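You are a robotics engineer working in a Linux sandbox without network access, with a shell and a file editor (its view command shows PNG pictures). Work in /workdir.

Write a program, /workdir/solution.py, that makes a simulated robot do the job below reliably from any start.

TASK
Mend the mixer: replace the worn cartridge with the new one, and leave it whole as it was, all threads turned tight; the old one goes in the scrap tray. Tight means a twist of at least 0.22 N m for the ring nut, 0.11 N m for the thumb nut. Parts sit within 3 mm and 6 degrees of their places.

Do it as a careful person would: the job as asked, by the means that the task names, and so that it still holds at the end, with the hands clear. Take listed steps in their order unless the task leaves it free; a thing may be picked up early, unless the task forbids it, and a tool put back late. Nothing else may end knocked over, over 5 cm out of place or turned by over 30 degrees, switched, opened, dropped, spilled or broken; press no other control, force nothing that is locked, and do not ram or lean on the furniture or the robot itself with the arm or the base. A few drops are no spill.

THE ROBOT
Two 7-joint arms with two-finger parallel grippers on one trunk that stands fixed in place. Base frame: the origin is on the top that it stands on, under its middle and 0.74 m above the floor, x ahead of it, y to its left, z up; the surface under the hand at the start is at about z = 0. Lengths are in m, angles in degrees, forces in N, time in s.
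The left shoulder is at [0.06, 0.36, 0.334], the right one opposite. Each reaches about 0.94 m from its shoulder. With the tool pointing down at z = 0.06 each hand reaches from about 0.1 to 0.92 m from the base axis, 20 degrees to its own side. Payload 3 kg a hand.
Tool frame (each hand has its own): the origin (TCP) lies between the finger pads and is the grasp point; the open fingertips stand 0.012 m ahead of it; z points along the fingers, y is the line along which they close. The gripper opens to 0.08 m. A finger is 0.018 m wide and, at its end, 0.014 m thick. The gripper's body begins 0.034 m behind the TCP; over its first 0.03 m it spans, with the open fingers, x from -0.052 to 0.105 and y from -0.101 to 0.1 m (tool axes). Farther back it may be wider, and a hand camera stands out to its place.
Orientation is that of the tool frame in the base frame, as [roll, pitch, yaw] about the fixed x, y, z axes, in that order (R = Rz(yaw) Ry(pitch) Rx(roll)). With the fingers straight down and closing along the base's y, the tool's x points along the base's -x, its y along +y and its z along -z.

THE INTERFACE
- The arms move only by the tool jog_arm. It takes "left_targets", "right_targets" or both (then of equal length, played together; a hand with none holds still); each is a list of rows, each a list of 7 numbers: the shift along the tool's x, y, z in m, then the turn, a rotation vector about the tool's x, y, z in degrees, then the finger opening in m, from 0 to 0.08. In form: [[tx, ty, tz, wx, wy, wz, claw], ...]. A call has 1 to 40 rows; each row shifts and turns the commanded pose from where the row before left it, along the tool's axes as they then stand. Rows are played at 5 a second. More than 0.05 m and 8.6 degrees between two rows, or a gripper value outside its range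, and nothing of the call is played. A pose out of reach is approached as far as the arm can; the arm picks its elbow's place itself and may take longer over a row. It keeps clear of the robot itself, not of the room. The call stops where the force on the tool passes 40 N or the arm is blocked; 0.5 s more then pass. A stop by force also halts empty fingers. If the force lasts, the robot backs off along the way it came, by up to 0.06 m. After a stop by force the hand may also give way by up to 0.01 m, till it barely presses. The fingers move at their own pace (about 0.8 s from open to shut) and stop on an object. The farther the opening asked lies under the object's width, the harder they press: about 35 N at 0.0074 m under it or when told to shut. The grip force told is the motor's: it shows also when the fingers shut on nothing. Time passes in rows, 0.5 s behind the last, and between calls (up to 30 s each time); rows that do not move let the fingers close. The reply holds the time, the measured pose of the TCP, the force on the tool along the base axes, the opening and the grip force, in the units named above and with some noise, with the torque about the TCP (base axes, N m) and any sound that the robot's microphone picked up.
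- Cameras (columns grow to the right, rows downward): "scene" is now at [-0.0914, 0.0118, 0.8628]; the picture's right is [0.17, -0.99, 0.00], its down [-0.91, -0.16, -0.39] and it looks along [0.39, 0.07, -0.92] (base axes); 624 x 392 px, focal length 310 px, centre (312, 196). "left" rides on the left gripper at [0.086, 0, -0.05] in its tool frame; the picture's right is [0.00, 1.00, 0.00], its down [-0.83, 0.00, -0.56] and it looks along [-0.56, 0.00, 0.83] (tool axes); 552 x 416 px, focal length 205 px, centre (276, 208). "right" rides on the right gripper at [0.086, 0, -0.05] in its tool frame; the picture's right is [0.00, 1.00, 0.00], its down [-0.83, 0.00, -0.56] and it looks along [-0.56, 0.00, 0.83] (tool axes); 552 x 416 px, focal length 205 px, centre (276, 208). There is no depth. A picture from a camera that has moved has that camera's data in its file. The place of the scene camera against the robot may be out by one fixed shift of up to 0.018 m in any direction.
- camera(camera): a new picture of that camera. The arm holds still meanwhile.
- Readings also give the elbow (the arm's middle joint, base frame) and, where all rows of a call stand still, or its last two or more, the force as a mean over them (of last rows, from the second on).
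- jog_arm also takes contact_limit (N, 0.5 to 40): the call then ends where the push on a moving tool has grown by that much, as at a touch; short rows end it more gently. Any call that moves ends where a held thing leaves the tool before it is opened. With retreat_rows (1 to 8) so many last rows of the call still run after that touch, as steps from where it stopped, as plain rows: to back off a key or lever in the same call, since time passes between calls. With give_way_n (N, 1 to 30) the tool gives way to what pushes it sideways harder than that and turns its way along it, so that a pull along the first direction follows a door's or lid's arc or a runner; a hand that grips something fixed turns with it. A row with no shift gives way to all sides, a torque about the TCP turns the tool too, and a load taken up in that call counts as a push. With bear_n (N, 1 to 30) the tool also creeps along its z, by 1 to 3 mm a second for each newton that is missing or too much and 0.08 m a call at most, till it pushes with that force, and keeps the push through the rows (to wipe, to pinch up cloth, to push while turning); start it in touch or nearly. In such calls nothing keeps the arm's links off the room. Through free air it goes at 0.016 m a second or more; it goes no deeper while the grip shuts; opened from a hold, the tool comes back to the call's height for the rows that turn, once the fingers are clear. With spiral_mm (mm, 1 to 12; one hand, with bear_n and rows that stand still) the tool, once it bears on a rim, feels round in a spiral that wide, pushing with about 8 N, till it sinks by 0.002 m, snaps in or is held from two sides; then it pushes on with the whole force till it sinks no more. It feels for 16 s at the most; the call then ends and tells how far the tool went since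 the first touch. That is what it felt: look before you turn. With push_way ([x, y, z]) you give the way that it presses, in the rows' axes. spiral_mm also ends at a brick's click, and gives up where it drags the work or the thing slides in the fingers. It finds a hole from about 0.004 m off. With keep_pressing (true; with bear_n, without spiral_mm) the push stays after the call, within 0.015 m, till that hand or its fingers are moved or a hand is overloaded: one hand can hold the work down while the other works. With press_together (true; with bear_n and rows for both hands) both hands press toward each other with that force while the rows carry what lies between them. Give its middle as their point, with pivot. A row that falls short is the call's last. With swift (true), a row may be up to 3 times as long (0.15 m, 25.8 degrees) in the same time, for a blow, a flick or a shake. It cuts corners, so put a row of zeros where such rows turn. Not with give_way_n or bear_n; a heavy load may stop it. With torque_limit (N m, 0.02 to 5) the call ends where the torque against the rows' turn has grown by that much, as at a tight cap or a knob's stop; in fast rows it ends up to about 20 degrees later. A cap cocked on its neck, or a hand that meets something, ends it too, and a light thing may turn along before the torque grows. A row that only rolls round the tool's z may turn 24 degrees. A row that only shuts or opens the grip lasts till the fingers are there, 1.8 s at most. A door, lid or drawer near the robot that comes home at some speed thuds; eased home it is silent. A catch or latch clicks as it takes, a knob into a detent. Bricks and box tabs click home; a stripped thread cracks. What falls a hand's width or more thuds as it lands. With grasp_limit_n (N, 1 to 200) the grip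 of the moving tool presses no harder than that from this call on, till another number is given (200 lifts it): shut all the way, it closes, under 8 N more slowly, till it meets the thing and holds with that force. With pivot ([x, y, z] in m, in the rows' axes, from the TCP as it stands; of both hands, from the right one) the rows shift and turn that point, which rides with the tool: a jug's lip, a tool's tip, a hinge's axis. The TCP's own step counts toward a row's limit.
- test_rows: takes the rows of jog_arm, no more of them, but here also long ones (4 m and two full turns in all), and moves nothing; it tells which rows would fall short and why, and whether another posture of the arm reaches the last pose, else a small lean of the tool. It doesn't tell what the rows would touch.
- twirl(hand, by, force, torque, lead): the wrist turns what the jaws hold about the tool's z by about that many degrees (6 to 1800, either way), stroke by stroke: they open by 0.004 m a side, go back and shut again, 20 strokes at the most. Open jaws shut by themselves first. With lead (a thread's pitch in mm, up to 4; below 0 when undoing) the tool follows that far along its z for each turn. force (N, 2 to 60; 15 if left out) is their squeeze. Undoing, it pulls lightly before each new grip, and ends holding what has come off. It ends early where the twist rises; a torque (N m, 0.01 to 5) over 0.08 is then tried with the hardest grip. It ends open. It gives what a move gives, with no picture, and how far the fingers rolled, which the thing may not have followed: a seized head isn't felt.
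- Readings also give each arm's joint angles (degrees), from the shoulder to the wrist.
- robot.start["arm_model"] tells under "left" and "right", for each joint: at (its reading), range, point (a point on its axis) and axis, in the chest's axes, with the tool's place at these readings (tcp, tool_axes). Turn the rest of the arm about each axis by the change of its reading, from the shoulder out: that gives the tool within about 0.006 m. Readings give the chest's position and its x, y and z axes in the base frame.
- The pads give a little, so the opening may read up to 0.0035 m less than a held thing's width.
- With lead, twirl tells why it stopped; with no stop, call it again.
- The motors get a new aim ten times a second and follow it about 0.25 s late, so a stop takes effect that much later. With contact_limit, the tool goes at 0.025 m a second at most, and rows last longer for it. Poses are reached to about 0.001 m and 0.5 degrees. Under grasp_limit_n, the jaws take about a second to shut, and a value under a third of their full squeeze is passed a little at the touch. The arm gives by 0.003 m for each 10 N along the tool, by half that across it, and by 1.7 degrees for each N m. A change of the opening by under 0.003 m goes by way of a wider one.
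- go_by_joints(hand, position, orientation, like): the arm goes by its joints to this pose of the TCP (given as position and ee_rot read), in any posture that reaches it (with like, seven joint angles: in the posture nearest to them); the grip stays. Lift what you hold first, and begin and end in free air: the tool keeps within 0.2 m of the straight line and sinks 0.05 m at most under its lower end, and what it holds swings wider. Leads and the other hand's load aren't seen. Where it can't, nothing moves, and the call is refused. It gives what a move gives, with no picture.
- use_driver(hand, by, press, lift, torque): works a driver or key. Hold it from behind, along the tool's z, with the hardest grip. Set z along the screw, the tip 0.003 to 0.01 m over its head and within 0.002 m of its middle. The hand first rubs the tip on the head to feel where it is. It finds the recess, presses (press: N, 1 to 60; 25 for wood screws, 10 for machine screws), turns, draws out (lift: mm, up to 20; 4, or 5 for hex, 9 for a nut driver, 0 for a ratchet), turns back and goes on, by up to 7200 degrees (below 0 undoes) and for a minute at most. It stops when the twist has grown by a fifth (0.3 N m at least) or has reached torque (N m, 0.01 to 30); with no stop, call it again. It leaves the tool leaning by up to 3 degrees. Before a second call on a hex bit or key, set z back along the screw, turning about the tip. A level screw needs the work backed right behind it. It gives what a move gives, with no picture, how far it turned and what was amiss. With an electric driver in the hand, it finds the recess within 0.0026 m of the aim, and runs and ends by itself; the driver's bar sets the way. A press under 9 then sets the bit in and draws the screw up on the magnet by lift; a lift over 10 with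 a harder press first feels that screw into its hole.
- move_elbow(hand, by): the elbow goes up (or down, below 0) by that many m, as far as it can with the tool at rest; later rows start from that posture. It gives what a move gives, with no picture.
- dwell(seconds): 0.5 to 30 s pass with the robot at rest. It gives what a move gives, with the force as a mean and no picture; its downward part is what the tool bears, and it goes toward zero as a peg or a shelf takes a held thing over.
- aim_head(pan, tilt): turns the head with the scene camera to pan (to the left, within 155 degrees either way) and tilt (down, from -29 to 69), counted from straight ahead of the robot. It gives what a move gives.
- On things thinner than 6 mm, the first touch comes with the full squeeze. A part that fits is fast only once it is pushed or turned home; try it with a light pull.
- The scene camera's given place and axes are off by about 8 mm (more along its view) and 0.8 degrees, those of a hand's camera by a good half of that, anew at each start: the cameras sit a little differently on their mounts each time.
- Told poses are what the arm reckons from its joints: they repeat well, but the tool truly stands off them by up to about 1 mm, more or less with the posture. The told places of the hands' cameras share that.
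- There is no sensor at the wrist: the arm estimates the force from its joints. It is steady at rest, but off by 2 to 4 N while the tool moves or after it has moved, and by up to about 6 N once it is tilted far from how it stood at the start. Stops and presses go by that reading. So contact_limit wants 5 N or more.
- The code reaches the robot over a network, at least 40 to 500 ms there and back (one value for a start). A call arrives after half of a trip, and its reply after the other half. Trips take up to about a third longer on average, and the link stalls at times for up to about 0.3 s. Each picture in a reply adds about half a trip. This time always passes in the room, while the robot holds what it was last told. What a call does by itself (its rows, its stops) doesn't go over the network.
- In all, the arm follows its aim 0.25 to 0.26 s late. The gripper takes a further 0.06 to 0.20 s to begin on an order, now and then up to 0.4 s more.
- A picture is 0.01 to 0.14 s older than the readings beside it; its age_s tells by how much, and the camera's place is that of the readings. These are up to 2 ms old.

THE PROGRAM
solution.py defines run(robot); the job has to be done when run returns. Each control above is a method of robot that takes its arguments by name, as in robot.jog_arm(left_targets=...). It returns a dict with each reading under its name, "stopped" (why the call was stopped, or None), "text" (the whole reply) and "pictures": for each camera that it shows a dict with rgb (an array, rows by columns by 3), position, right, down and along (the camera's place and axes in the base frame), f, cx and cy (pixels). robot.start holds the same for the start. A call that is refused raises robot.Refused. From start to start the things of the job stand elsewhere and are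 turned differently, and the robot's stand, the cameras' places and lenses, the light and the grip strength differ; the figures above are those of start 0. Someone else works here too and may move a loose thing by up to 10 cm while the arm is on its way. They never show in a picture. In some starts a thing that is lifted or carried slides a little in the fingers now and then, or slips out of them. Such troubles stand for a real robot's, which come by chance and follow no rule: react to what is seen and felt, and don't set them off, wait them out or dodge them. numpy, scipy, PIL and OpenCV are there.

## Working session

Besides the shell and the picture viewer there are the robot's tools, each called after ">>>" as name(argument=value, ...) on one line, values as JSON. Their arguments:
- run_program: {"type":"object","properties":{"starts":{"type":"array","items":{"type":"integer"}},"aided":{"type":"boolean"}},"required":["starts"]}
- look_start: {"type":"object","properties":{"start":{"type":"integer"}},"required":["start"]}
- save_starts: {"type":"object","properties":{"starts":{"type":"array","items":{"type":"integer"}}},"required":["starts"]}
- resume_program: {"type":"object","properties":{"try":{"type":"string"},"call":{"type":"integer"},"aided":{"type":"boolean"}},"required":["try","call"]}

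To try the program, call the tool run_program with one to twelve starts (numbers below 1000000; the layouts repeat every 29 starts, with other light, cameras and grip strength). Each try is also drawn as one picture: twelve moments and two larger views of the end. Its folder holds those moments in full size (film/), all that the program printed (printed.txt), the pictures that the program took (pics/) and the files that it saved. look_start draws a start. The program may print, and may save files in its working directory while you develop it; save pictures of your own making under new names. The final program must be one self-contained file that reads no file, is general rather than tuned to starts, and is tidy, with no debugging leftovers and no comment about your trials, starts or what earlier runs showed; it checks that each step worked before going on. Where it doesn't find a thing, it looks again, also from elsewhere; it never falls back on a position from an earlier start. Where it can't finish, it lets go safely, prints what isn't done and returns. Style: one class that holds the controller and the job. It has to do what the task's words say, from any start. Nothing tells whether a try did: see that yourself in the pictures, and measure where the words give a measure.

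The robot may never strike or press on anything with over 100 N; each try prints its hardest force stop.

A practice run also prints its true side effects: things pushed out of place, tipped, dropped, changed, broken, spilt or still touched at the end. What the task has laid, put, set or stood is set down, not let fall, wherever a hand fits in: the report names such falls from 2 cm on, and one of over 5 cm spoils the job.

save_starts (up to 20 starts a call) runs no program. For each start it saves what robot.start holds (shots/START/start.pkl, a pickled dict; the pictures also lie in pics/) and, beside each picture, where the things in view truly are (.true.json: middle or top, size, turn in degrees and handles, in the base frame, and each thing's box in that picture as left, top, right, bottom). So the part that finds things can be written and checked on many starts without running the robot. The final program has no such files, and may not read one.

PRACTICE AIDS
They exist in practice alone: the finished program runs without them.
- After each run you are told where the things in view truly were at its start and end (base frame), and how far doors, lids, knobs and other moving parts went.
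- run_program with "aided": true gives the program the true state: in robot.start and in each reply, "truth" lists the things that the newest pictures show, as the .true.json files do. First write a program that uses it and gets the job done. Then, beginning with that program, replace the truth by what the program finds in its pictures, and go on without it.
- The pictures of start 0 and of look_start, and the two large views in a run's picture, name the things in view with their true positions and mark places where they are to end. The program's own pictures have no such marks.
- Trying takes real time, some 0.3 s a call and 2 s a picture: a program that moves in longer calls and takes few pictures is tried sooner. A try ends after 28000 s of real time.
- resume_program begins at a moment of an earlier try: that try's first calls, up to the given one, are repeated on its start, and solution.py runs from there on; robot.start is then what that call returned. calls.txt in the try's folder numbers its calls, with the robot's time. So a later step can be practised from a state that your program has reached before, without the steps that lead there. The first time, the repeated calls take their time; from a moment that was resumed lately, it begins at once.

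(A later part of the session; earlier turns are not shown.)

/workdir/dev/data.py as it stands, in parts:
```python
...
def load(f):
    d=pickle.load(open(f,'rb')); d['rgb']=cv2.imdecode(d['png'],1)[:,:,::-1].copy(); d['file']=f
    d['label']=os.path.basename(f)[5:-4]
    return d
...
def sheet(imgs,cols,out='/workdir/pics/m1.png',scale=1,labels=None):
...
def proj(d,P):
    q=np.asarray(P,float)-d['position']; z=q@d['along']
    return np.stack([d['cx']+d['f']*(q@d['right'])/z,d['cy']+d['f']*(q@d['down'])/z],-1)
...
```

```bash
cd /workdir/runs; cat 029_*0/log.txt | cut -c1-200 | head -230
```

```text
> go_by_joints {'position': [0.36, 0.56, 0.52], 'orientation': [180, 0, 180]} t=1.4 [ 0.4816 -0.0539  0.3593  0.1    -0.    ] F=[0.7, -0.6, 1.1] gap=0.0801    
survey t=1.4
  picture 1 at [ 0.3   -0.1    0.359 -0.     0.   ]
  picture 2 at [ 0.301  0.1    0.361 -0.     0.   ]
  picture 3 at [  0.22   0.05   0.36 180.    -0.1 ]
  = find leaflet [3: view view] [0.5612 0.1284 0.    ] 0.2800 -> (0.36 lean 0 [ 0.5538  0.0128 -0.0023])  cpu 3.9
  picture 4 at [  0.321   0.128   0.27  179.6    -0.1  ]
  picture 5 at [  0.321   0.129   0.216 179.6    -0.1  ]
  picture 6 at [ 0.322  0.129  0.22  89.4   -0.1  ]
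  picture 7 at [ 0.322  0.128  0.216 -0.4    0.1  ]
  picture 8 at [ 0.322  0.129  0.27  -0.301  0.3  ]
  = calibrate [8: view view] -> None  cpu 1.4
  = find scrap tray [4: view view] [0.35 0.   0.  ] 0.4400 -> (0.78 lean 0 [ 0.2641 -0.1329  0.    ])  cpu 4.3
  = find new cartridge [4: view view] [0.35 0.   0.  ] 0.4400 -> (0.18 lean 0 [0.2567 0.005  0.    ])  cpu 3.4
  = survey -> None  cpu 15.5
remove thumb nut t=44.1
  take_off thumb nut t=44.1
    > jog_arm {'contact_limit': 8} t=62.6 [ 0.3219  0.1304  0.1798 -0.1     0.    ] F=[0.0, -0.7, 1.4] gap=0.0441    
    = feel_down 0.1795 8 -> 0.0003  cpu 0.0
    > twirl {'by': -840, 'force': 30, 'lead': -1.0} t=136.4 [  0.3218   0.1304   0.1818 119.1986  -0.8   ] F=[-0.5, -0.3, 0.0] gap=0.0381 -840.0   
    > twirl {'by': -840, 'force': 30, 'lead': -1.0} t=160.6 [  0.3224   0.1292   0.1858 289.5      0.7   ] F=[0.8, 0.1, -0.4] gap=0.0243 -350.0   it has come off its thread and is still held
    = take_off -> None  cpu 0.1
  set_down t=164.1
    = spots 0 -> [376: [ 0.37   -0.02    0.0155 30.      0.    ] [ 0.4    -0.02    0.0155  0.      0.    ]]  cpu 0.7
    picture 9 at [ 0.37  -0.02   0.061 30.1    0.1  ]
    = refresh view -> False  cpu 0.0
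    > jog_arm {'contact_limit': 5} t=181.5 [ 0.37   -0.0205  0.0124 30.1     0.1   ] F=[0.6, -0.5, 1.7] gap=0.0243  TRUE rel [ 0.  -0.5 -3.4] tilt 0 yaw 120.0  stopped in row 9 (right hand): TOUCH
    = feel_down 0.0155 5 0.0100 -> -0.0031  cpu 0.0
    picture 10 at [ 0.37 -0.02  0.06 29.6   0.1 ]
        refine (0.81 lean 0 [ 0.3694 -0.0208  0.    ]) moved [-0.7 -0.4  0. ] turn 0.0
    = recheck thumb nut view -> True ERR [-0.6  0.2 -0.9] tilt 0/0 cpu 0.0
    = set_down -> None  cpu 1.0
  = remove -> None  cpu 1.1
remove handle t=184.8
  take_off handle t=184.8
    > jog_arm {'contact_limit': 8} t=197.4 [ 0.3218  0.1285  0.1577 -0.0007  0.2   ] F=[0.6, 0.7, 1.7] gap=0.0621    
    = feel_down 0.1575 8 -> 0.0002  cpu 0.0
    > jog_arm {} t=199.1 [0.3217 0.1296 0.1574 0.0997 0.2   ] F=[1.0, -0.2, 1.7] gap=0.0426   pop 
    = take_off -> None  cpu 0.0
  set_down t=202.2
    = spots 0 -> [369: [  0.22     0.28     0.0153 180.       0.    ] [  0.25     0.31     0.0153 150.       0.    ]]  cpu 0.7
    picture 11 at [  0.22   0.28   0.06 180.1   -0.1 ]
    = refresh view -> False  cpu 0.0
    > jog_arm {'contact_limit': 5} t=215.8 [  0.2199   0.2804   0.0152 180.1002  -0.1   ] F=[0.1, -1.0, 0.2] gap=0.0426  TRUE rel [34.1 -0.4 -2.2] tilt 1 yaw 90.0  stopped in row 7 (right hand): TOUCH
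    = feel_down 0.0153 5 0.0100 -> -0.0001  cpu 0.0
    picture 12 at [  0.22    0.28    0.061 180.2     0.2  ]
        refine (0.48 lean 0 [0.2203 0.2796 0.    ]) moved [ 0.6 -0.8  0. ] turn 0.0
    = recheck handle view -> True ERR [ 0.3 -0.5 -0. ] tilt 0/0 cpu 0.0
    = set_down -> None  cpu 1.0
  = remove -> None  cpu 1.1
remove dome cover t=220.2
  take_off dome cover t=220.2
    > jog_arm {'contact_limit': 8} t=236.0 [0.322  0.1293 0.1403 0.1    0.2   ] F=[-0.2, -0.7, 1.3] gap=0.0666    
    = feel_down 0.1405 8 -> -0.0002  cpu 0.0
    > jog_arm {} t=237.7 [0.3219 0.1291 0.1404 0.1    0.2   ] F=[0.1, 0.4, 2.1] gap=0.0465   pop 
    = take_off -> None  cpu 0.1
  set_down t=241.6
    = spots 0 -> [395: [ 0.4    -0.08    0.0367  0.      0.    ] [ 0.4    -0.08    0.0367 30.      0.    ]]  cpu 0.7
    picture 13 at [ 0.4   -0.08   0.082 -0.199  0.1  ]
        refine (0.79 lean 0 [ 0.3692 -0.0203  0.    ]) moved [-0.2  0.5  0. ] turn 0.0
    = refresh view -> False  cpu 0.0
    > jog_arm {'contact_limit': 5} t=250.6 [ 0.4005 -0.0799  0.0359 -0.2     0.    ] F=[0.0, 0.4, 1.2] gap=0.0465  TRUE rel [  0.5  -0.1 -17.9] tilt 0 yaw -90.0  stopped in row 8 (right hand): TOUCH
    = feel_down 0.0367 5 0.0100 -> -0.0008  cpu 0.0
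    picture 14 at [ 0.4   -0.08   0.081 -0.201 -0.2  ]
        refine (0.52 lean 0 [ 0.4002 -0.0805  0.    ]) moved [-0.5 -0.4  0. ] turn -0.0
    = recheck dome cover view -> True ERR [-0.8 -0.5 -0.4] tilt 0/0 cpu 0.0
    = set_down -> None  cpu 1.0
  = remove -> None  cpu 1.1
remove ring nut t=253.9
  take_off ring nut t=253.9
    > jog_arm {'contact_limit': 8} t=267.0 [0.3218 0.1297 0.1395 0.1    0.    ] F=[0.1, -0.3, 2.4] gap=0.0597    
    = feel_down 0.1402 8 -> -0.0007  cpu 0.0
    > twirl {'by': -840, 'force': 30, 'lead': -1.5} t=333.6 [  0.3217   0.1304   0.1436 120.0052  -0.5   ] F=[-0.1, -0.2, 1.1] gap=0.0606 -840.0   
    > twirl {'by': -840, 'force': 30, 'lead': -1.5} t=357.9 [  0.3222   0.13     0.1462 290.0021   0.6   ] F=[0.0, -0.1, -0.8] gap=0.0399 -350.0   it has come off its thread and is still held
    = take_off -> None  cpu 0.1
  set_down t=363.0
    = spots 0 -> [346: [  0.37    0.25    0.029 210.      0.   ] [  0.37    0.25    0.029 120.      0.   ]]  cpu 0.7
    picture 15 at [  0.371   0.25    0.074 210.      0.   ]
        refine (0.37 lean 0 [ 0.2638 -0.1306  0.    ]) moved [-0.3  2.3 -0. ] turn 5.7
        refine (0.25 lean 0 [ 0.3685 -0.0224  0.    ]) moved [-0.7 -2.   0. ] turn 0.0
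    = recheck thumb nut view 0.6000 -> False ERR [-0.8  0.7 -0.9] tilt 0/0 cpu 0.0
        refine (0.26 lean 0 [0.2195 0.2808 0.    ]) moved [-0.8  1.2  0. ] turn -0.6
    = refresh view -> False  cpu 0.1
    > jog_arm {'contact_limit': 5} t=373.8 [  0.3705   0.25     0.029  210.       0.    ] F=[0.8, -0.9, 2.2] gap=0.0399  TRUE rel [  0.5   0.  -17. ] tilt 0 yaw -61.0  stopped in row 7 (right hand): T
    = feel_down 0.0290 5 0.0100 -> -0.0000  cpu 0.0
    picture 16 at [  0.369   0.25    0.074 210.      0.   ]
        refine (0.54 lean 0 [0.3702 0.2495 0.    ]) moved [-0.1 -0.5  0. ] turn 0.0
    = recheck ring nut view -> True ERR [-0.8 -0.5  0.1] tilt 0/0 cpu 0.0
    = set_down -> None  cpu 1.1
  = remove -> None  cpu 1.2
remove worn cartridge t=377.1
  locate scrap tray t=377.1
    picture 17 at [  0.312  -0.076   0.22  209.9     0.   ]
        refine (0.74 lean 0 [ 0.2667 -0.1318 -0.    ]) moved [ 2.9 -1.2 -0. ] turn -5.6
    = recheck scrap tray view -> True ERR [ 2.7  3.2 10.3] tilt None/0 cpu 0.0
        refine (0.74 lean 0 [ 0.2667 -0.1318 -0.    ]) moved [0. 0. 0.] turn 0.0
        refine (0.27 lean 0 [0.2565 0.0062 0.    ]) moved [-0.2  1.2  0. ] turn 0.0
        refine (0.73 lean 0 [ 0.3696 -0.0205  0.    ]) moved [ 0.4 -0.2  0. ] turn 0.0
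        refine (0.42 lean 0 [ 0.4006 -0.0804  0.    ]) moved [0.5 0.1 0. ] turn -0.0
    = refresh view -> False  cpu 0.0
    = locate -> None ERR [ 2.7  3.2 10.3] tilt None/0 cpu 0.2
  take_off worn cartridge t=385.3
    > jog_arm {'contact_limit': 8} t=398.9 [ 0.3215  0.1292  0.1499  0.1    -0.1   ] F=[0.3, -0.6, 2.4] gap=0.0339    
    = feel_down 0.1500 8 -> -0.0001  cpu 0.0
    = take_off -> None  cpu 0.0
  set_down t=403.3
    = spots 0 -> [386: [ 0.2667 -0.1318  0.0632 30.     15.    ] [ 0.2912 -0.1267  0.0632  0.     15.    ]]  cpu 0.2
    picture 18 at [ 0.267 -0.132  0.108 29.9   14.8  ]
        refine (0.49 lean 0 [ 0.2625 -0.1359 -0.    ]) moved [-4.2 -4.1  0. ] turn 0.3
        refine (0.49 lean 0 [ 0.2624 -0.136  -0.    ]) moved [-0.1 -0.1  0. ] turn 0.4
        refine (0.45 lean 0 [0.2576 0.0063 0.    ]) moved [1.1 0.1 0. ] turn 0.0
        refine (0.01 lean 0 [ 0.3731 -0.0182  0.    ]) moved [3.5 2.3 0. ] turn 0.0
    = recheck thumb nut view 0.6000 -> False ERR [-0.4  0.5 -0.9] tilt 0/0 cpu 0.0
        refine (0.22 lean 0 [ 0.403  -0.0797  0.    ]) moved [2.4 0.7 0. ] turn -0.0
    = recheck dome cover view 0.6000 -> False ERR [-0.4 -0.4 -0.4] tilt 0/0 cpu 0.0
    = refresh view -> False  cpu 0.1
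    > jog_arm {'contact_limit': 5} t=412.9 [ 0.2666 -0.1318  0.0607 29.9    14.8   ] F=[0.8, 0.4, 1.6] gap=0.0072  TRUE rel [ -3.6  -2.2 -15.7] tilt 15 yaw -60.0  stopped in row 8 (right hand): TOUCH
    = feel_down 0.0632 5 0.0100 -> -0.0025  cpu 0.0
    locate worn cartridge t=416.4
      picture 19 at [ 0.311 -0.074  0.22  29.9   -0.1  ]
      = candidates worn cartridge view [ 0.2544 -0.1388  0.0505] 0.1600 -> [12: (0.40 lean 0 [ 0.2527 -0.1395  0.004 ]) (0.39 lean 0 [ 0.2526 -0.1394  0.004 ])]  cpu 0.6
      examine worn cartridge lean 0 [ 0.2527 -0.1395  0.004 ] t=420.3
        picture 20 at [ 0.31  -0.074  0.11  29.9   -0.1  ]
        picture 21 at [  0.31   -0.074   0.11  149.7     0.   ]
        = candidates worn cartridge view [ 0.2527 -0.1395  0.0405] 0.0300 -> [12: (0.46 lean 0 [ 0.2528 -0.1398  0.004 ]) (0.06 lean 90 [ 0.2752 -0.1538  0.0163])]  cpu 0.2
        = candidates worn cartridge view [ 0.2527 -0.1395  0.0405] 0.0300 -> [12: (0.33 lean 0 [ 0.2528 -0.1403  0.004 ]) (0.21 lean 90 [ 0.2639 -0.1384  0.0163])]  cpu 0.2
        = examine -> True ERR [-1.1 -1.  -0.7] tilt 0/0 cpu 2.6
      = locate -> None ERR [-1.1 -1.  -0.7] tilt 0/0 cpu 3.4
    = set_down -> None  cpu 3.8
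  = remove -> None  cpu 4.1
install new cartridge t=431.1
  locate new cartridge t=431.1
    picture 22 at [  0.258   0.006   0.22  150.      0.1  ]
        refine (0.24 lean 0 [0.2565 0.0054 0.    ]) moved [-1.1 -0.9  0. ] turn 0.0
    = recheck new cartridge view -> True ERR [-0.5  0.4 -0.7] tilt 0/0 cpu 0.0
        refine (0.44 lean 0 [ 0.2647 -0.133  -0.    ]) moved [2.3 3.  0. ] turn -0.5
        refine (0.24 lean 0 [0.2565 0.0054 0.    ]) moved [0. 0. 0.] turn 0.0
        refine (0.77 lean 0 [ 0.3692 -0.0212  0.    ]) moved [-0.4 -0.7  0. ] turn 0.0
        refine (0.45 lean 0 [0.2212 0.281  0.    ]) moved [1.8 0.3 0. ] turn 0.7
        refine (0.47 lean 0 [0.3713 0.2499 0.    ]) moved [1.1 0.5 0. ] turn 0.0
        refine (0.41 lean 0 [ 0.2532 -0.14    0.004 ]) moved [0.4 0.  0. ] turn 0.0
    = refresh view -> False  cpu 0.1
    = locate -> None ERR [-0.5  0.4 -0.7] tilt 0/0 cpu 0.2
  pick new cartridge t=438.0
    = grips new cartridge -> [120: [2: [ 0.2565  0.0054  0.056  60.      0.    ] None] [2: [ 0.2565  0.0054  0.056  70.      0.    ] None]]  cpu 0.1
    picture 23 at [ 0.257  0.006  0.114 59.901  0.3  ]
        refine (0.41 lean 0 [0.2569 0.0045 0.    ]) moved [ 0.3 -0.8  0. ] turn 0.0
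    = recheck new cartridge view 1 -> True ERR [-0.1 -0.5 -0.7] tilt 0/0 cpu 0.0
    > jog_arm {'contact_limit': 8} t=453.6 [ 0.257   0.0043  0.0559 59.9003 -0.1   ] F=[0.5, -0.1, 1.1] gap=0.0342    
    = feel_down 0.0560 8 -> -0.0001  cpu 0.0
    = pick -> None  cpu 0.3
  put_on new cartridge t=455.9
    picture 24 at [ 0.322  0.13   0.185 -0.4   -0.1  ]
        refine (0.14 lean 0 [0.3218 0.1295 0.1288]) moved [ 0.   0.  -0.1] turn -0.0
    > jog_arm {'contact_limit': 7} t=464.6 [ 0.3215  0.1299  0.15   -0.4    -0.1   ] F=[0.9, 0.1, 2.7] gap=0.0072  TRUE rel [  0.5   0.1 -16. ] tilt 0 yaw 2.0  stopped in row 13 (right hand): TOUCH
    = put_on -> None  cpu 0.2
  seated new cartridge t=468.0
    picture 25 at [ 0.322  0.129  0.223 -0.299 -0.1  ]
        refine (0.22 lean 0 [0.3216 0.1294 0.0937]) moved [ 0.   0.  -0.3] turn -0.0
    = seated -> True  cpu 0.2
  = install -> None  cpu 0.9
install ring nut t=470.2
  locate ring nut t=470.2
    picture 26 at [ 0.372  0.25   0.22  -0.2    0.2  ]
        refine (0.44 lean 0 [0.3698 0.2493 0.    ]) moved [-1.5 -0.6  0. ] turn 0.0
    = recheck ring nut view -> True ERR [-1.2 -0.7  0.1] tilt 0/0 cpu 0.0
        refine (0.10 lean 0 [0.2206 0.2815 0.    ]) moved [-0.7  0.5  0. ] turn -1.2
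    = recheck handle view 0.6000 -> False ERR [ 1.2  1.  -0. ] tilt 0/0 cpu 0.0
        refine (0.44 lean 0 [0.3698 0.2493 0.    ]) moved [0. 0. 0.] turn 0.0
    = refresh view -> False  cpu 1.0
    = locate -> None ERR [-1.2 -0.7  0.1] tilt 0/0 cpu 1.2
  pick ring nut t=474.4
    = grips ring nut -> [31: [2: [  0.3691   0.2506   0.0179 120.      15.    ] 15.0000] [2: [  0.3693   0.2507   0.0179 110.      15.    ] 15.0000]]  cpu 0.1
    picture 27 at [  0.369   0.25    0.063 119.874  14.8  ]
        refine (0.46 lean 0 [0.3702 0.2493 0.    ]) moved [0.4 0.  0. ] turn 0.0
    = recheck ring nut view 0.8000 -> True ERR [-0.8 -0.7  0.1] tilt 0/0 cpu 0.0
    > jog_arm {'contact_limit': 8} t=490.0 [  0.3692   0.2515   0.0177 119.8208  15.3002] F=[-0.1, -1.3, 2.8] gap=0.0603    
    = feel_down 0.0179 8 -> -0.0002  cpu 0.0
    = pick -> 15.0000  cpu 0.3
  set_down 15.0000 t=492.8
    = spots 15.0000 -> [307: [ 0.22   0.01   0.019 90.    15.   ] [ 0.28   0.01   0.019 90.    15.   ]]  cpu 0.7
    picture 28 at [ 0.22   0.01   0.064 90.    14.7  ]
        refine (0.73 lean 0 [ 0.3702 -0.0218  0.    ]) moved [ 1.  -0.6  0. ] turn 0.0
    = refresh view -> False  cpu 0.0
    > jog_arm {'contact_limit': 5} t=505.9 [ 0.2203  0.0098  0.0176 90.     14.8   ] F=[-0.6, 0.3, 1.5] gap=0.0402  TRUE rel [ 0.7 -1.8 -5.6] tilt 0 yaw -91.0  stopped in row 7 (right hand): TOUCH
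    = feel_down 0.0190 5 0.0100 -> -0.0014  cpu 0.0
    picture 29 at [ 0.22   0.01   0.064 89.926 15.3  ]
        refine (0.50 lean 0 [0.2203 0.0075 0.    ]) moved [ 0.  -0.1  0. ] turn -0.0
    = recheck ring nut view -> True ERR [-0.7 -0.5  0.1] tilt 0/0 cpu 0.0
    = set_down -> None  cpu 1.1
  pick ring nut t=511.4
    = grips ring nut -> [63: [2: [ 0.2203  0.0075  0.028  50.      0.    ] None] [2: [ 0.2203  0.0075  0.028  60.      0.    ] None]]  cpu 0.1
    picture 30 at [ 0.22   0.007  0.073 49.8    0.   ]
        refine (0.55 lean 0 [0.2202 0.0075 0.    ]) moved [-0.1  0.   0. ] turn -0.0
    = recheck ring nut view 1 -> True ERR [-0.8 -0.5  0.1] tilt 0/0 cpu 0.0
    > jog_arm {'contact_limit': 8} t=523.9 [ 0.2199  0.0072  0.0275 50.3     0.    ] F=[0.4, 0.1, 2.2] gap=0.0603    
    = feel_down 0.0280 8 -> -0.0005  cpu 0.0
    = pick -> None  cpu 0.3
  put_on ring nut t=526.8
    picture 31 at [ 0.322  0.13   0.213 -0.3    0.   ]
        refine (0.52 lean 0 [0.3223 0.1296 0.1861]) moved [0.  0.  0.6] turn 0.0
    > jog_arm {'contact_limit': 7} t=539.8 [ 0.3212  0.13    0.1394 -0.3     0.    ] F=[0.8, -0.5, 3.7] gap=0.0396  TRUE rel [  0.8   0.  -15.4] tilt 0 yaw -142.0  stopped in row 27 (right hand): TOUC
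    = put_on -> None  cpu 0.2
  tighten ring nut t=539.8
    > twirl {'by': 900, 'force': 25, 'torque': 0.35, 'lead': 0.2} t=607.7 [ 0.3216  0.1301  0.1387 -0.9997  0.2   ] F=[2.0, -0.3, 1.6] gap=0.0606 900.0   
    > twirl {'by': 900, 'force': 25, 'torque': 0.35, 'lead': 0.2} t=687.3 [ 0.3217  0.1303  0.14   93.1     0.1   ] F=[1.0, -0.2, 1.3] gap=0.0606 809.0   
    > twirl {'by': 900, 'force': 25, 'torque': 0.35, 'lead': 0.2} t=749.9 [ 0.322   0.13    0.1408 94.7    -0.3   ] F=[1.1, -0.6, 1.1] gap=0.0585 409.0   
    > twirl {'by': 900, 'force': 25, 'torque': 0.35, 'lead': 0.2} t=762.6 [ 0.322   0.1304  0.1407 92.5    -0.4   ] F=[-0.1, -0.3, 1.4] gap=0.0585 2.0   the twist at the wrist rose to the torque asked
    > jog_arm {'torque_limit': 0.35} t=765.4 [ 0.322   0.1304  0.1407 92.6    -0.4   ] F=[0.8, 0.3, 0.3] gap=0.0384    stopped in row 2 (right hand): the torque grew by the amount asked
    = tighten -> None  cpu 0.1
  seated ring nut t=767.5
    picture 32 at [ 0.321  0.129  0.218 -0.101 -0.1  ]
        refine (0.34 lean 0 [0.3216 0.1294 0.1056]) moved [ 0.   0.  -1.9] turn -0.0
    = seated -> True  cpu 0.2
  = install -> None  cpu 3.2
install dome cover t=773.2
  locate dome cover t=773.2
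    picture 33 at [ 0.401 -0.081  0.22  -0.1   -0.   ]
        refine (0.47 lean 0 [ 0.4    -0.0809  0.    ]) moved [-0.6 -0.5  0. ] turn -0.0
    = recheck dome cover view -> True ERR [-1.  -0.9 -0.4] tilt 0/0 cpu 0.0
        refine (0.80 lean 0 [ 0.3694 -0.0206  0.    ]) moved [-0.8  1.2  0. ] turn 0.0
        refine (0.47 lean 0 [ 0.4    -0.0809  0.    ]) moved [0. 0. 0.] turn -0.0
    = refresh view -> False  cpu 0.0
    = locate -> None ERR [-1.  -0.9 -0.4] tilt 0/0 cpu 0.2
  pick dome cover t=776.9
    = grips dome cover -> [78: [2: [ 0.4    -0.0809  0.0355  0.      0.    ] None] [2: [  0.4     -0.0809   0.0355 -10.       0.    ] None]]  cpu 0.1
    picture 34 at [ 0.4   -0.081  0.08  -0.101 -0.1  ]
        refine (0.54 lean 0 [ 0.4004 -0.0805  0.    ]) moved [0.4 0.4 0. ] turn -0.0
    = recheck dome cover view 1 -> True ERR [-0.6 -0.5 -0.4] tilt 0/0 cpu 0.0
    > jog_arm {'contact_limit': 8} t=790.2 [ 0.4003 -0.0809  0.0343  0.3995 -0.1   ] F=[-0.7, -0.9, 2.1] gap=0.0675    
```

```bash
cd /workdir/dev; grep -n -i "twirl" v1.py; sed -n '/def fasten/,/def /p;/def screw/,/def /p' v1.py | head -60; ls /workdir/runs | sed 's/_start.*//' | uniq -c | tr '\n' ' '
```

```text
198:    def twirl(self, **kw):
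201:            self.now = self.robot.twirl(hand='right', by=left, **kw); self.resync(); self.rel = None
203:            self.log(f"twirl {self.now.get('fingers rolled')} {self.now.get('strokes')}", True)
230:            self.twirl(by=-1700, force=30, lead=-1.0)
232:            self.twirl(by=-840, force=30, lead=-1.5)
234:            self.twirl(by=-700, force=30, lead=-1.5)
269:            self.twirl(by=1300, force=25, torque=0.35, lead=1.5)
271:            self.twirl(by=1300, force=20, torque=0.18, lead=1.0)
      1 002       1 004       1 005       1 006       1 007       1 008       1 009       1 010       1 011       1 012       1 013       1 014       1 015       1 016       1 017       1 018       1 019       2 020       2 021       4 022      12 023      12 024      12 025       1 026       1 027       8 028       2 029 
```

```bash
cd /workdir/runs; ls 028_start6 | head -30; for d in 028_* ; do echo $d; grep -h "twirl" $d/*.txt | grep -v "^[0-9]* " | cut -c1-220 | tail -4; done | head -70
```

```text
calls.txt
film
film.png
log.txt
pics
printed.txt
solution.py
v001_over1.pkl
v002_over2.pkl
v003_over3.pkl
v004_cal180.pkl
v005_cal180.pkl
v006_cal90.pkl
v007_cal0.pkl
v008_cal0.pkl
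v009_on_thumbnut.pkl
v010_grip_thumbnut.pkl
v011_off_thumbnut.pkl
v012_tilted_thumbnut.pkl
v013_lost_thumbnut.pkl
v014_lostb_thumbnut.pkl
v015_lostfar_thumbnut.pkl
v016_lostnear_thumbnut.pkl
v017_lostnear_thumbnut.pkl
v018_calb0.pkl
v019_calb90.pkl
v020_calb180.pkl
v021_on_mixerhandle.pkl
v022_grip_mixerhandle.pkl
v023_off_mixerhandle.pkl
028_start0
[twirl -971.0 7] t=106.3 p=[0.3219, 0.1306, 0.1818] e=[0. 0. 0.] F=[0.6, 0.4, 0.4] gap=0.0384 gf=0.1 TRUE rel=[ 0.1 -0.6 -5.8] tilt=0 yaw=161.0 [31.9, 15.2, 30.3, 125.5, -11.7, 41.7, -180.2]  
[twirl -190.0 2] t=124.1 p=[0.3214, 0.1298, 0.1873] e=[0. 0. 0.] F=[0.6, -0.1, -0.9] gap=0.0243 gf=27.2 TRUE rel=[ 0.6  0.2 -5.3] tilt=1 yaw=-9.0 [24.3, 15.7, 38.1, 125.5, -14.5, 42.5, -188.2]  it has come off its thread
[twirl -840.0 6] t=299.3 p=[0.3218, 0.1301, 0.1439] e=[0. 0. 0.] F=[1.8, -0.8, 1.0] gap=0.0603 gf=0.0 TRUE rel=[  0.2  -0.1 -20.9] tilt=0 yaw=30.0 [15.1, 25.6, 46.9, 124.8, -28.9, 40.8, -39.0]  
[twirl -350.0 3] t=323.5 p=[0.322, 0.1297, 0.146] e=[0. 0. 0.] F=[-0.2, -0.3, -0.4] gap=0.0399 gf=27.1 TRUE rel=[  0.    0.3 -17. ] tilt=0 yaw=20.0 [-4.6, 44.2, 69.5, 122.3, -54.1, 53.8, -193.9]  it has come off its thre
028_start10
[twirl -1001.0 7] t=109.9 p=[0.3725, 0.1797, 0.1826] e=[0. 0. 0.] F=[-0.9, -1.1, -0.4] gap=0.0381 gf=0.1 TRUE rel=[-0.5  0.3 -5.6] tilt=0 yaw=-169.0 [15.1, 33.7, 49.7, 108.7, -33.0, 52.7, -199.3]  
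[twirl -180.0 2] t=127.1 p=[0.3721, 0.1797, 0.1879] e=[0. 0. 0.] F=[-0.5, -0.5, -2.0] gap=0.0242 gf=32.7 TRUE rel=[-0.1  0.3 -5.9] tilt=1 yaw=11.0 [13.1, 34.4, 52.3, 108.6, -34.7, 53.9, -198.1]  it has come off its threa
[twirl -840.0 6] t=319.7 p=[0.3728, 0.1793, 0.1449] e=[0. 0. 0.] F=[-1.2, 0.0, -1.0] gap=0.0603 gf=0.1 TRUE rel=[ -0.8   0.7 -21.9] tilt=0 yaw=31.0 [32.4, 30.5, 29.3, 109.8, -19.9, 45.4, -48.1]  
[twirl -340.0 3] t=343.4 p=[0.3731, 0.1803, 0.1462] e=[0. 0. 0.] F=[-1.5, -0.4, -1.5] gap=0.0398 gf=32.1 TRUE rel=[ -1.1  -0.3 -16.2] tilt=0 yaw=11.0 [9.9, 43.4, 56.1, 107.8, -45.1, 54.1, -193.1]  it has come off its thr
028_start12
[twirl -1001.0 7] t=111.6 p=[0.3719, 0.1783, 0.1819] e=[0. 0. 0.] F=[2.0, -0.4, -0.4] gap=0.0382 gf=0.0 TRUE rel=[ 0.1  1.7 -4.9] tilt=0 yaw=-168.0 [15.0, 34.0, 49.9, 108.3, -32.0, 53.8, -200.4]  
[twirl -180.0 2] t=129.2 p=[0.371, 0.18, 0.187] e=[0. 0. 0.] F=[0.4, -0.9, -1.0] gap=0.0242 gf=29.0 TRUE rel=[ 1.  0. -5.] tilt=1 yaw=12.0 [13.2, 35.2, 52.5, 107.7, -33.8, 55.3, -199.5]  it has come off its thread and is
[twirl -840.0 6] t=317.9 p=[0.3714, 0.1795, 0.1442] e=[0. 0. 0.] F=[1.0, -0.6, -0.7] gap=0.0605 gf=0.1 TRUE rel=[  0.6   0.5 -21.2] tilt=0 yaw=30.0 [24.9, 33.3, 37.7, 109.4, -26.5, 47.0, -43.3]  
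[twirl -520.0 4] t=356.8 p=[0.3712, 0.1791, 0.1481] e=[0. 0. 0.] F=[1.1, 0.3, -1.6] gap=0.0398 gf=27.7 TRUE rel=[  0.8   0.9 -18.1] tilt=0 yaw=-171.0 [7.3, 45.6, 59.5, 108.1, -48.1, 55.7, -191.0]  it has come off its thr
028_start2
[twirl -1001.0 7] t=106.8 p=[0.322, 0.2292, 0.1823] e=[0. 0. 0.] F=[0.2, 1.3, -0.2] gap=0.0384 gf=0.0 TRUE rel=[ 0.   0.8 -5.3] tilt=0 yaw=-169.0 [22.5, 37.6, 49.7, 103.8, -34.2, 54.5, -193.2]  
[twirl -180.0 2] t=124.6 p=[0.3217, 0.2301, 0.1881] e=[0. 0. 0.] F=[-0.4, 1.5, -0.8] gap=0.0244 gf=27.1 TRUE rel=[ 0.3 -0.1 -5.1] tilt=1 yaw=11.0 [20.7, 38.6, 52.3, 103.2, -35.9, 56.0, -192.4]  it has come off its thread
[twirl -840.0 6] t=305.9 p=[0.3219, 0.23, 0.1435] e=[0. 0. 0.] F=[1.4, -0.3, -0.2] gap=0.0606 gf=0.0 TRUE rel=[  0.1   0.  -20.5] tilt=0 yaw=30.0 [36.0, 35.1, 33.1, 104.6, -24.8, 47.7, -38.9]  
[twirl -350.0 3] t=330.3 p=[0.3216, 0.2298, 0.1466] e=[0. 0. 0.] F=[-0.2, 0.8, -1.9] gap=0.0399 gf=27.0 TRUE rel=[ -0.6   0.2 -17.6] tilt=0 yaw=21.0 [16.6, 48.9, 58.4, 102.2, -48.8, 58.5, -196.0]  it has come off its thr
028_start4
[twirl -981.0 7] t=107.1 p=[0.3223, 0.1802, 0.1821] e=[0. 0. 0.] F=[0.3, -0.4, -1.4] gap=0.0383 gf=0.0 TRUE rel=[-0.3 -0.2 -6.1] tilt=0 yaw=170.0 [19.4, 28.0, 47.3, 114.8, -26.7, 48.4, -179.1]  
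[twirl -210.0 2] t=124.7 p=[0.3218, 0.1804, 0.1877] e=[0. 0. 0.] F=[-0.7, -1.5, -2.0] gap=0.0242 gf=26.4 TRUE rel=[ 0.2 -0.4 -5.7] tilt=1 yaw=21.0 [12.2, 32.2, 56.0, 113.9, -33.5, 51.7, -204.8]  it has come off its threa
028_start6
[twirl -971.0 7] t=106.2 p=[0.3719, 0.0804, 0.1821] e=[0. 0. 0.] F=[0.6, -1.7, 0.6] gap=0.0381 gf=0.1 TRUE rel=[ 0.1 -0.4 -6.1] tilt=0 yaw=161.0 [12.4, 14.9, 42.4, 128.3, -14.6, 41.9, -185.6]  
[twirl -210.0 2] t=123.1 p=[0.3715, 0.0797, 0.1881] e=[0. 0. 0.] F=[0.2, -2.3, 0.7] gap=0.0241 gf=29.8 TRUE rel=[ 0.5  0.3 -5.1] tilt=1 yaw=12.0 [-7.9, 22.8, 63.5, 127.4, -28.4, 46.1, -206.2]  it has come off its thread 
[twirl -840.0 6] t=293.4 p=[0.3716, 0.0802, 0.1441] e=[0. 0. 0.] F=[1.0, -0.7, 0.2] gap=0.0605 gf=0.1 TRUE rel=[  0.4  -0.2 -21.1] tilt=0 yaw=30.0 [38.1, 15.6, 16.4, 130.0, -8.8, 34.5, -59.0]  
[twirl -340.0 3] t=316.7 p=[0.3715, 0.0802, 0.146] e=[0. 0. 0.] F=[2.4, -1.3, 0.2] gap=0.0398 gf=29.7 TRUE rel=[  0.5  -0.2 -17. ] tilt=0 yaw=10.0 [2.5, 24.4, 51.7, 128.2, -30.4, 40.1, -204.4]  it has come off its thread
028_start7
[twirl -971.0 7] t=105.5 p=[0.3721, 0.08, 0.183] e=[0. 0. 0.] F=[2.0, 0.2, -1.2] gap=0.0381 gf=0.1 TRUE rel=[-0.1  0.  -7. ] tilt=0 yaw=161.0 [13.5, 14.2, 41.1, 128.7, -13.4, 41.2, -186.4]  
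[twirl -210.0 2] t=122.4 p=[0.3719, 0.0799, 0.1888] e=[0. 0. 0.] F=[-0.2, 0.7, -2.5] gap=0.0243 gf=29.9 TRUE rel=[ 0.1  0.1 -6.8] tilt=1 yaw=11.0 [-3.8, 19.6, 58.9, 127.9, -23.6, 44.2, -209.2]  it has come off its thread
[twirl -840.0 6] t=296.3 p=[0.3722, 0.0801, 0.1444] e=[0. 0. 0.] F=[2.1, 1.2, -0.7] gap=0.0602 gf=0.1 TRUE rel=[ -0.2  -0.1 -21.4] tilt=0 yaw=30.0 [35.0, 16.2, 19.2, 129.4, -7.9, 35.7, -60.4]  
[twirl -340.0 3] t=319.7 p=[0.3716, 0.0799, 0.1464] e=[0. 0. 0.] F=[1.0, -0.2, -2.3] gap=0.04 gf=29.6 TRUE rel=[ -0.6   0.1 -17.4] tilt=0 yaw=10.0 [0.7, 25.4, 53.5, 128.0, -31.9, 40.9, -203.3]  it has come off its thread
028_start9
[twirl -981.0 7] t=109.1 p=[0.3221, 0.1303, 0.1812] e=[0. 0. 0.] F=[1.4, -0.6, 2.1] gap=0.0381 gf=0.0 TRUE rel=[-0.1 -0.3 -5.2] tilt=0 yaw=171.0 [16.9, 19.1, 45.7, 124.7, -20.0, 43.7, -184.0]  
[twirl -210.0 2] t=126.7 p=[0.3226, 0.129, 0.1869] e=[0. 0. 0.] F=[3.0, 0.9, 0.8] gap=0.0244 gf=27.9 TRUE rel=[-0.6  1.  -4.9] tilt=0 yaw=21.0 [6.1, 23.0, 57.0, 124.2, -27.2, 46.4, -209.2]  it has come off its thread and
```

```bash
cd /workdir/runs; sed -n 195,285p ../dev/v1.py | cut -c1-190; for d in 02[2345]_* ; do echo -n "$d: "; grep -h "^\[twirl [0-9]" $d/log.txt | sed -E 's/\[twirl ([0-9.]+) ([0-9]+)\].* p=\[[^,]*, [^,]*, ([0-9.]+)\].* gap=([0-9.]+).*\]  ?(.{0,20}).*/\1\/\2 z\3 g\4 \5|/' | tr '\n' ' '; echo; done
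```

```text
    def grab(self, name):
        self.jaws(0.0); self.held = name; self.log('grab ' + name)
        if abs(self.now['right_finger_gap'] - PARTS[name]['width'] + 0.001) > 0.0025: raise Trouble('grip')
    def twirl(self, **kw):
        left = kw.pop('by')
        while True:
            self.now = self.robot.twirl(hand='right', by=left, **kw); self.resync(); self.rel = None
            self.claw = 0.0 if self.now['right_gripper_force'] > 3 else min(0.08, self.now['right_finger_gap'])
            self.log(f"twirl {self.now.get('fingers rolled')} {self.now.get('strokes')}", True)
            left -= self.now['fingers rolled']
            if self.now['stopped'] or abs(left) < 20: return self.now['stopped'] or ''
    def set_down(self, name, xy, floor=0.0, yaw=0, lean=0):
        g = PARTS[name]['grip'] + floor
        R = upright(yaw)
        if lean:
            a = heading(self.natural(xy) + 90)
            R = Rotation.from_rotvec(np.r_[a, 0] * lean, degrees=True).as_matrix() @ R
            self.travel([*(xy + 0.05 * heading(self.natural(xy))), g + 0.045], yaw)
            self.line([*xy, g + 0.045], R)
        else:
            self.travel([*xy, g + 0.045], yaw)
        self.shot('down_' + name); self.log('over spot', True)
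        self.vert(g + 0.012)
        self.vert(g - 0.01, 0.002, contact_limit=5); self.log('put')
        self.jaws(self.opening(name)); self.held = None; self.where.pop(name, None)
        self.vert(g + 0.045)
        if lean: self.line([*(xy + 0.05 * heading(self.natural(xy))), g + 0.06], upright(yaw))
        self.shot('left_' + name); print('   parked', self.where.get(name), xy)
    def take_off(self, name):
        part = PARTS[name]
        self.travel([*self.axis, 0.205], 0, self.opening(name)); self.trim(); self.shot('on_' + name)
        z = max(part['seat'] + part['grip'], 0.1402)
        self.vert(z + 0.008); self.trim(); self.vert(z, 0.003, contact_limit=8)
        self.grab(name); self.shot('grip_' + name)
        if name == 'thumb nut':
            self.twirl(by=-1700, force=30, lead=-1.0)
        if name == 'ring nut':
            self.twirl(by=-840, force=30, lead=-1.5)
            self.line([*self.axis, 0.1402], upright(self.yaw()), 0.002, contact_limit=8)
            self.twirl(by=-700, force=30, lead=-1.5)
        self.jaws(0.0)
        self.vert(self.aim[2] + 0.008, 0.002); self.log('pull')
        if self.vert(part['mouth'] + part['grip'] + 0.016, 0.01): raise Trouble('lift')
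        self.shot('off_' + name); self.log('lifted')
        self.mixer_shape(0.118 if 'cart' in name else 0.174, name == 'thumb nut')
    def pick(self, name):
        part = PARTS[name]; claw = self.opening(name)
        for k in range(4):
            xy, a, tilt = self.where[name]
            if tilt > 10: raise Trouble('tipped ' + name)
            yaw, c = self.best_yaw(np.r_[xy, part['grip']], claw, [name], [a, a - 360, a + 360] if name == 'mixer handle' else None)
            print('pick', name, xy, yaw, c)
            if k == 0:
                self.travel([*xy, 0.2], yaw, claw); self.shot('far_' + name)
                if np.linalg.norm(self.where[name][0] - xy) > 0.003: continue
            self.travel([*xy, part['height'] + 0.035], yaw, claw); self.trim(); self.shot('near_' + name)
            if np.linalg.norm(self.where[name][0] - xy) < 0.003: break
        self.vert(part['grip'], 0.005, contact_limit=8)
        self.grab(name); self.shot('grip2_' + name); self.shapes.pop(name); self.where.pop(name)
        if self.vert(part['grip'] + 0.04): raise Trouble('lift')
        self.shot('up_' + name); self.log('lifted')
    def fit(self, name):
        part = PARTS[name]
        self.travel([*self.axis, part['mouth'] + part['grip'] + 0.012], 0); self.trim(); self.shot('over_' + name); self.log('over', True)
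        home = part['seat'] + part['grip'] + {'thumb nut': 0.003, 'ring nut': 0.0045}.get(name, 0)
        for k in range(3):
            self.vert(home - 0.003, 0.003, contact_limit=7); self.log('in %.1f' % (1000 * (self.pose()[0][2] - home)))
            if self.pose()[0][2] < home + 0.003: break
            self.play([[0, 0, 0, 0, 0, 0, 0]] * 5, bear_n=10, spiral_mm=3); self.log('spiral')
        self.shot('in_' + name)
        if name in ('dome cover', 'mixer handle', 'new cartridge'):
            self.vert(self.aim[2] - 0.004, 0.002); self.log('press'); self.vert(self.aim[2] + 0.004)
        if name == 'ring nut':
            self.jaws(0.05); self.vert(0.1448)
            self.twirl(by=1300, force=25, torque=0.35, lead=1.5)
        if name == 'thumb nut':
            self.twirl(by=1300, force=20, torque=0.18, lead=1.0)
        if 'nut' in name:
            self.jaws(0.0); y = self.yaw()
            self.play([[0, 0, 0, 0, 0, 1.5, 0]] * 15, torque_limit=0.4 if name == 'ring nut' else 0.2); print('proof', y - self.yaw())
        self.jaws(self.opening(name)); self.held = None
        self.mixer_shape(0.183 if name == 'thumb nut' else 0.174, name in ('thumb nut', 'mixer handle'))
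        self.vert(0.205 if name != 'thumb nut' else 0.215); self.shot('done_' + name)
    def run(self):
        for t in self.now['truth']: self.note(t)
        self.axis = self.seen['thumb nut'][:2]; self.mixer_shape(0.183, True)
        self.now = self.robot.go_by_joints(hand='left', position=[0.36, 0.56, 0.52], orientation=[180, 0, 180], like=[0, -30, -35, 125, -20, 85, -25])
        print(self.now['left_joint angles'], self.now['left_elbow'])
        self.line([0.30, -0.10, 0.36], upright(0)); self.shot('over1')
        self.line([0.30, 0.10, 0.36], upright(0)); self.shot('over2')
        self.line([0.22, 0.05, 0.36], upright(90)); self.line([0.22, 0.05, 0.36], upright(180)); self.shot('over3')
022_start1: 
022_start25: 
022_start3: 
022_start8: 
023_start10: 
023_start11: 
023_start12: 
023_start13: 
023_start2: 
023_start20: 
023_start28: 
023_start4: 
023_start5: 
023_start6: 
023_start7: 
023_start9: 
024_start14: 970.0/6 z0.141 g0.0597 | 113.0/3 z0.1405 g0.0589 the twist at the wri| 970.0/6 z0.1808 g0.0384 | 113.0/3 z0.1808 g0.038 the twist at the wri| 
024_start15: 960.0/6 z0.1416 g0.0605 | 223.0/5 z0.1412 g0.0609 the twist at the wri| 960.0/6 z0.1807 g0.0385 | 114.0/3 z0.1805 g0.0388 the twist at the wri| 
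024_start16: 940.0/6 z0.1401 g0.0603 | 163.0/3 z0.1394 g0.0595 the twist at the wri| 940.0/6 z0.1796 g0.0382 | 129.0/3 z0.1789 g0.0379 the twist at the wri| 
024_start17: 970.0/6 z0.1409 g0.061 | 134.0/3 z0.141 g0.061 the twist at the wri| 970.0/6 z0.1803 g0.0384 | 111.0/3 z0.1793 g0.039 the twist at the wri| 
024_start18: 970.0/6 z0.1421 g0.0604 | 330.0/6 z0.1421 g0.0606 | 970.0/6 z0.1794 g0.0384 | 111.0/3 z0.1792 g0.039 the twist at the wri| 
024_start19: 780.0/5 z0.1427 g0.0595 | 520.0/5 z0.1423 g0.0582 | 920.0/6 z0.18 g0.0378 | 135.0/3 z0.1793 g0.0381 the twist at the wri| 
024_start21: 940.0/6 z0.1421 g0.0605 | 135.0/3 z0.1417 g0.06 the twist at the wri| 940.0/6 z0.1818 g0.038 | 135.0/3 z0.1811 g0.038 the twist at the wri| 
024_start22: 940.0/6 z0.1394 g0.0608 | 360.0/5 z0.1377 g0.0605 | 940.0/6 z0.1798 g0.0384 | 135.0/3 z0.1796 g0.0378 the twist at the wri| 
024_start23: 
024_start24: 940.0/6 z0.1406 g0.0606 | 163.0/3 z0.1403 g0.0609 the twist at the wri| 940.0/6 z0.1802 g0.0384 | 135.0/3 z0.1794 g0.0381 the twist at the wri| 
024_start26: 971.0/6 z0.1416 g0.0596 | 115.0/3 z0.1411 g0.0588 the twist at the wri| 930.0/6 z0.1801 g0.0378 | 142.0/3 z0.18 g0.038 the twist at the wri| 
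024_start27: 970.0/6 z0.1408 g0.0605 | 135.0/3 z0.1403 g0.0598 the twist at the wri| 970.0/6 z0.1802 g0.0382 | 111.0/3 z0.1795 g0.0379 the twist at the wri| 
025_start14: 
025_start15: 
025_start16: 
025_start17: 
025_start19: 
025_start21: 
025_start22: 
025_start23: 
025_start25: 
025_start26: 
025_start3: 
025_start5: grep: 022_start1/log.txt: No such file or directory
grep: 022_start25/log.txt: No such file or directory
grep: 022_start3/log.txt: No such file or directory
grep: 022_start8/log.txt: No such file or directory
grep: 023_start10/log.txt: No such file or directory
grep: 023_start11/log.txt: No such file or directory
grep: 023_start12/log.txt: No such file or directory
grep: 023_start13/log.txt: No such file or directory
grep: 023_start2/log.txt: No such file or directory
grep: 023_start20/log.txt: No such file or directory
grep: 023_start28/log.txt: No such file or directory
grep: 023_start4/log.txt: No such file or directory
grep: 023_start5/log.txt: No such file or directory
grep: 023_start6/log.txt: No such file or directory
grep: 023_start7/log.txt: No such file or directory
grep: 023_start9/log.txt: No such file or directory
```

```bash
cd /workdir/runs; grep -n "twirl" -B4 029_start0/calls.txt | cut -c1-150 | sed -n 12,40p; for s in 18 19 22 15; do grep -A3 "^\[twirl [0-9]" 024_start$s/log.txt | cut -c1-200 | head -6; done
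```

```text
108-108 267.0 s jog_arm
109:109 333.6 s twirl
110-110 334.8 s jog_arm
111:111 357.9 s twirl
--
227-227 539.8 s jog_arm
228-228 541.0 s jog_arm
229-229 542.3 s jog_arm
230-230 543.3 s jog_arm
231:231 607.7 s twirl
232:232 687.3 s twirl
233:233 749.9 s twirl
234:234 762.6 s twirl
--
318-318 889.0 s jog_arm
319-319 890.0 s jog_arm
320-320 890.2 s camera
321-321 892.5 s jog_arm
322:322 952.4 s twirl
323:323 976.9 s twirl
[twirl 970.0 6] t=486.9 p=[0.3715, 0.1806, 0.1421] e=[0. 0. 0.] F=[-0.3, -0.1, 1.4] gap=0.0604 gf=0.2 TRUE rel=[  0.5  -0.6 -22.1] tilt=0 yaw=-160.0 [84.8, 29.8, -26.2, 110.4, 18.5, 43.7, 118.9]  
[twirl 330.0 6] t=541.4 p=[0.3717, 0.1802, 0.1421] e=[0. 0. 0.] F=[-0.1, 0.6, 1.2] gap=0.0606 gf=0.1 TRUE rel=[  0.3  -0.2 -23.1] tilt=0 yaw=74.0 [54.0, 27.1, 6.3, 110.7, -4.3, 42.5, 37.0]  
SLIDE ring nut 547.4 15 ['torque_limit'] [-0.   0.1  0.1] 21 0 [0.372, 0.1801, 0.1422] 0.0386
proof 22.499974440259432
pick dome cover [ 0.562 -0.099] 0 0.03
--
[twirl 780.0 5] t=465.7 p=[0.2722, 0.1799, 0.1427] e=[0. 0. 0.] F=[1.3, 1.2, 0.2] gap=0.0595 gf=0.0 TRUE rel=[ -0.2   0.1 -21.7] tilt=0 yaw=-45.0 [-49.2, -46.6, 113.1, 117.2, 54.2, 55.1, 94.5]  
[twirl 520.0 5] t=523.4 p=[0.271, 0.1799, 0.1423] e=[0. 0. 0.] F=[0.2, -0.5, 0.7] gap=0.0582 gf=0.1 TRUE rel=[  1.    0.1 -22.3] tilt=0 yaw=-14.0 [-73.8, -26.1, 142.2, 120.7, 23.7, 40.0, -86.6]  
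SLIDE ring nut 528.6 15 ['torque_limit'] [-0.3  0.2  0.4] 22 0 [0.2718, 0.1803, 0.1428] 0.0387
proof 22.497074475233447
pick dome cover [ 0.54  -0.079] 0 0.03
--
[twirl 940.0 6] t=483.0 p=[0.3713, 0.0803, 0.1394] e=[0. 0. 0.] F=[1.8, -0.1, -0.3] gap=0.0608 gf=0.1 TRUE rel=[  0.7  -0.3 -19.4] tilt=0 yaw=-130.0 [44.3, 16.1, 10.3, 129.4, -5.4, 35.1, 99.3]  
[twirl 360.0 5] t=533.4 p=[0.3714, 0.0803, 0.1377] e=[0. 0. 0.] F=[0.7, -0.8, -0.9] gap=0.0605 gf=0.0 TRUE rel=[  0.6  -0.3 -18.7] tilt=0 yaw=-43.0 [41.0, 16.4, 13.5, 129.7, -6.9, 34.3, -42.9]  
SLIDE ring nut 539.9 15 ['torque_limit'] [-0.1  0.  -0. ] 4 0 [0.3712, 0.0803, 0.1377] 0.0392
[STOP] t=539.9 p=[0.3712, 0.0803, 0.1377] e=[0. 0. 0.] F=[1.2, -0.8, -1.7] gap=0.0392 gf=38.2 TRUE rel=[  0.8  -0.3 -18.7] tilt=0 yaw=-54.0 [43.1, 16.3, 11.4, 129.7, -6.0, 34.4, -28.0]  row 12: the to
stopped in row 12 (right hand): the torque grew by the amount asked; the commanded pose is now the measured one
--
[twirl 960.0 6] t=458.2 p=[0.3722, 0.2309, 0.1416] e=[0. 0. 0.] F=[0.0, 1.0, 0.9] gap=0.0605 gf=0.0 TRUE rel=[ -0.2  -0.9 -21.6] tilt=0 yaw=-151.0 [68.0, 33.9, -6.7, 99.3, 6.1, 47.2, 118.8]  
[twirl 223.0 5] t=498.4 p=[0.3717, 0.2302, 0.1412] e=[0. 0. 0.] F=[2.0, 1.3, 1.6] gap=0.0609 gf=0.1 TRUE rel=[  0.3  -0.2 -22.2] tilt=0 yaw=73.0 [79.5, 35.3, -19.8, 99.6, 16.7, 47.7, 119.1]  the twist
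[STOP] t=500.9 p=[0.3716, 0.2303, 0.1412] e=[0. 0. 0.] F=[1.4, 2.6, 0.4] gap=0.0385 gf=42.1 TRUE rel=[  0.4  -0.3 -22.2] tilt=0 yaw=71.0 [81.6, 35.7, -22.2, 99.6, 18.6, 47.8, 118.1]  row 3: the torque
stopped in row 3 (right hand): the torque grew by the amount asked; the commanded pose is now the measured one
proof 0.20000000000000284
--
```

```bash
cd /workdir/dev; cat > t_tmp.py <<'E'
from data import *
ims=[]
for f in ['029_start0/v001_survey_None','029_start0/v003_survey_None','029_start8/v001_survey_None','029_start8/v003_survey_None']:
    g=glob.glob('/workdir/runs/'+f.split('_survey')[0]+'*.pkl')[0]; d=load(g); im=d['rgb'].copy()
    for x in np.arange(0.0,0.9,0.1):
        for y in np.arange(-0.8,0.7,0.1):
            q=np.array([x,y,0])
            if (q-d['position'])@d['along']>0.05:
                u,v=proj(d,q); cv2.circle(im,(int(u),int(v)),2 if abs(y)>0.01 else 3,(0,255,0) if abs(y+0.5)>0.01 else (255,0,255),-1)
    ims.append(im)
sheet(ims,2)
E
python t_tmp.py
```

```text
(no output)
```

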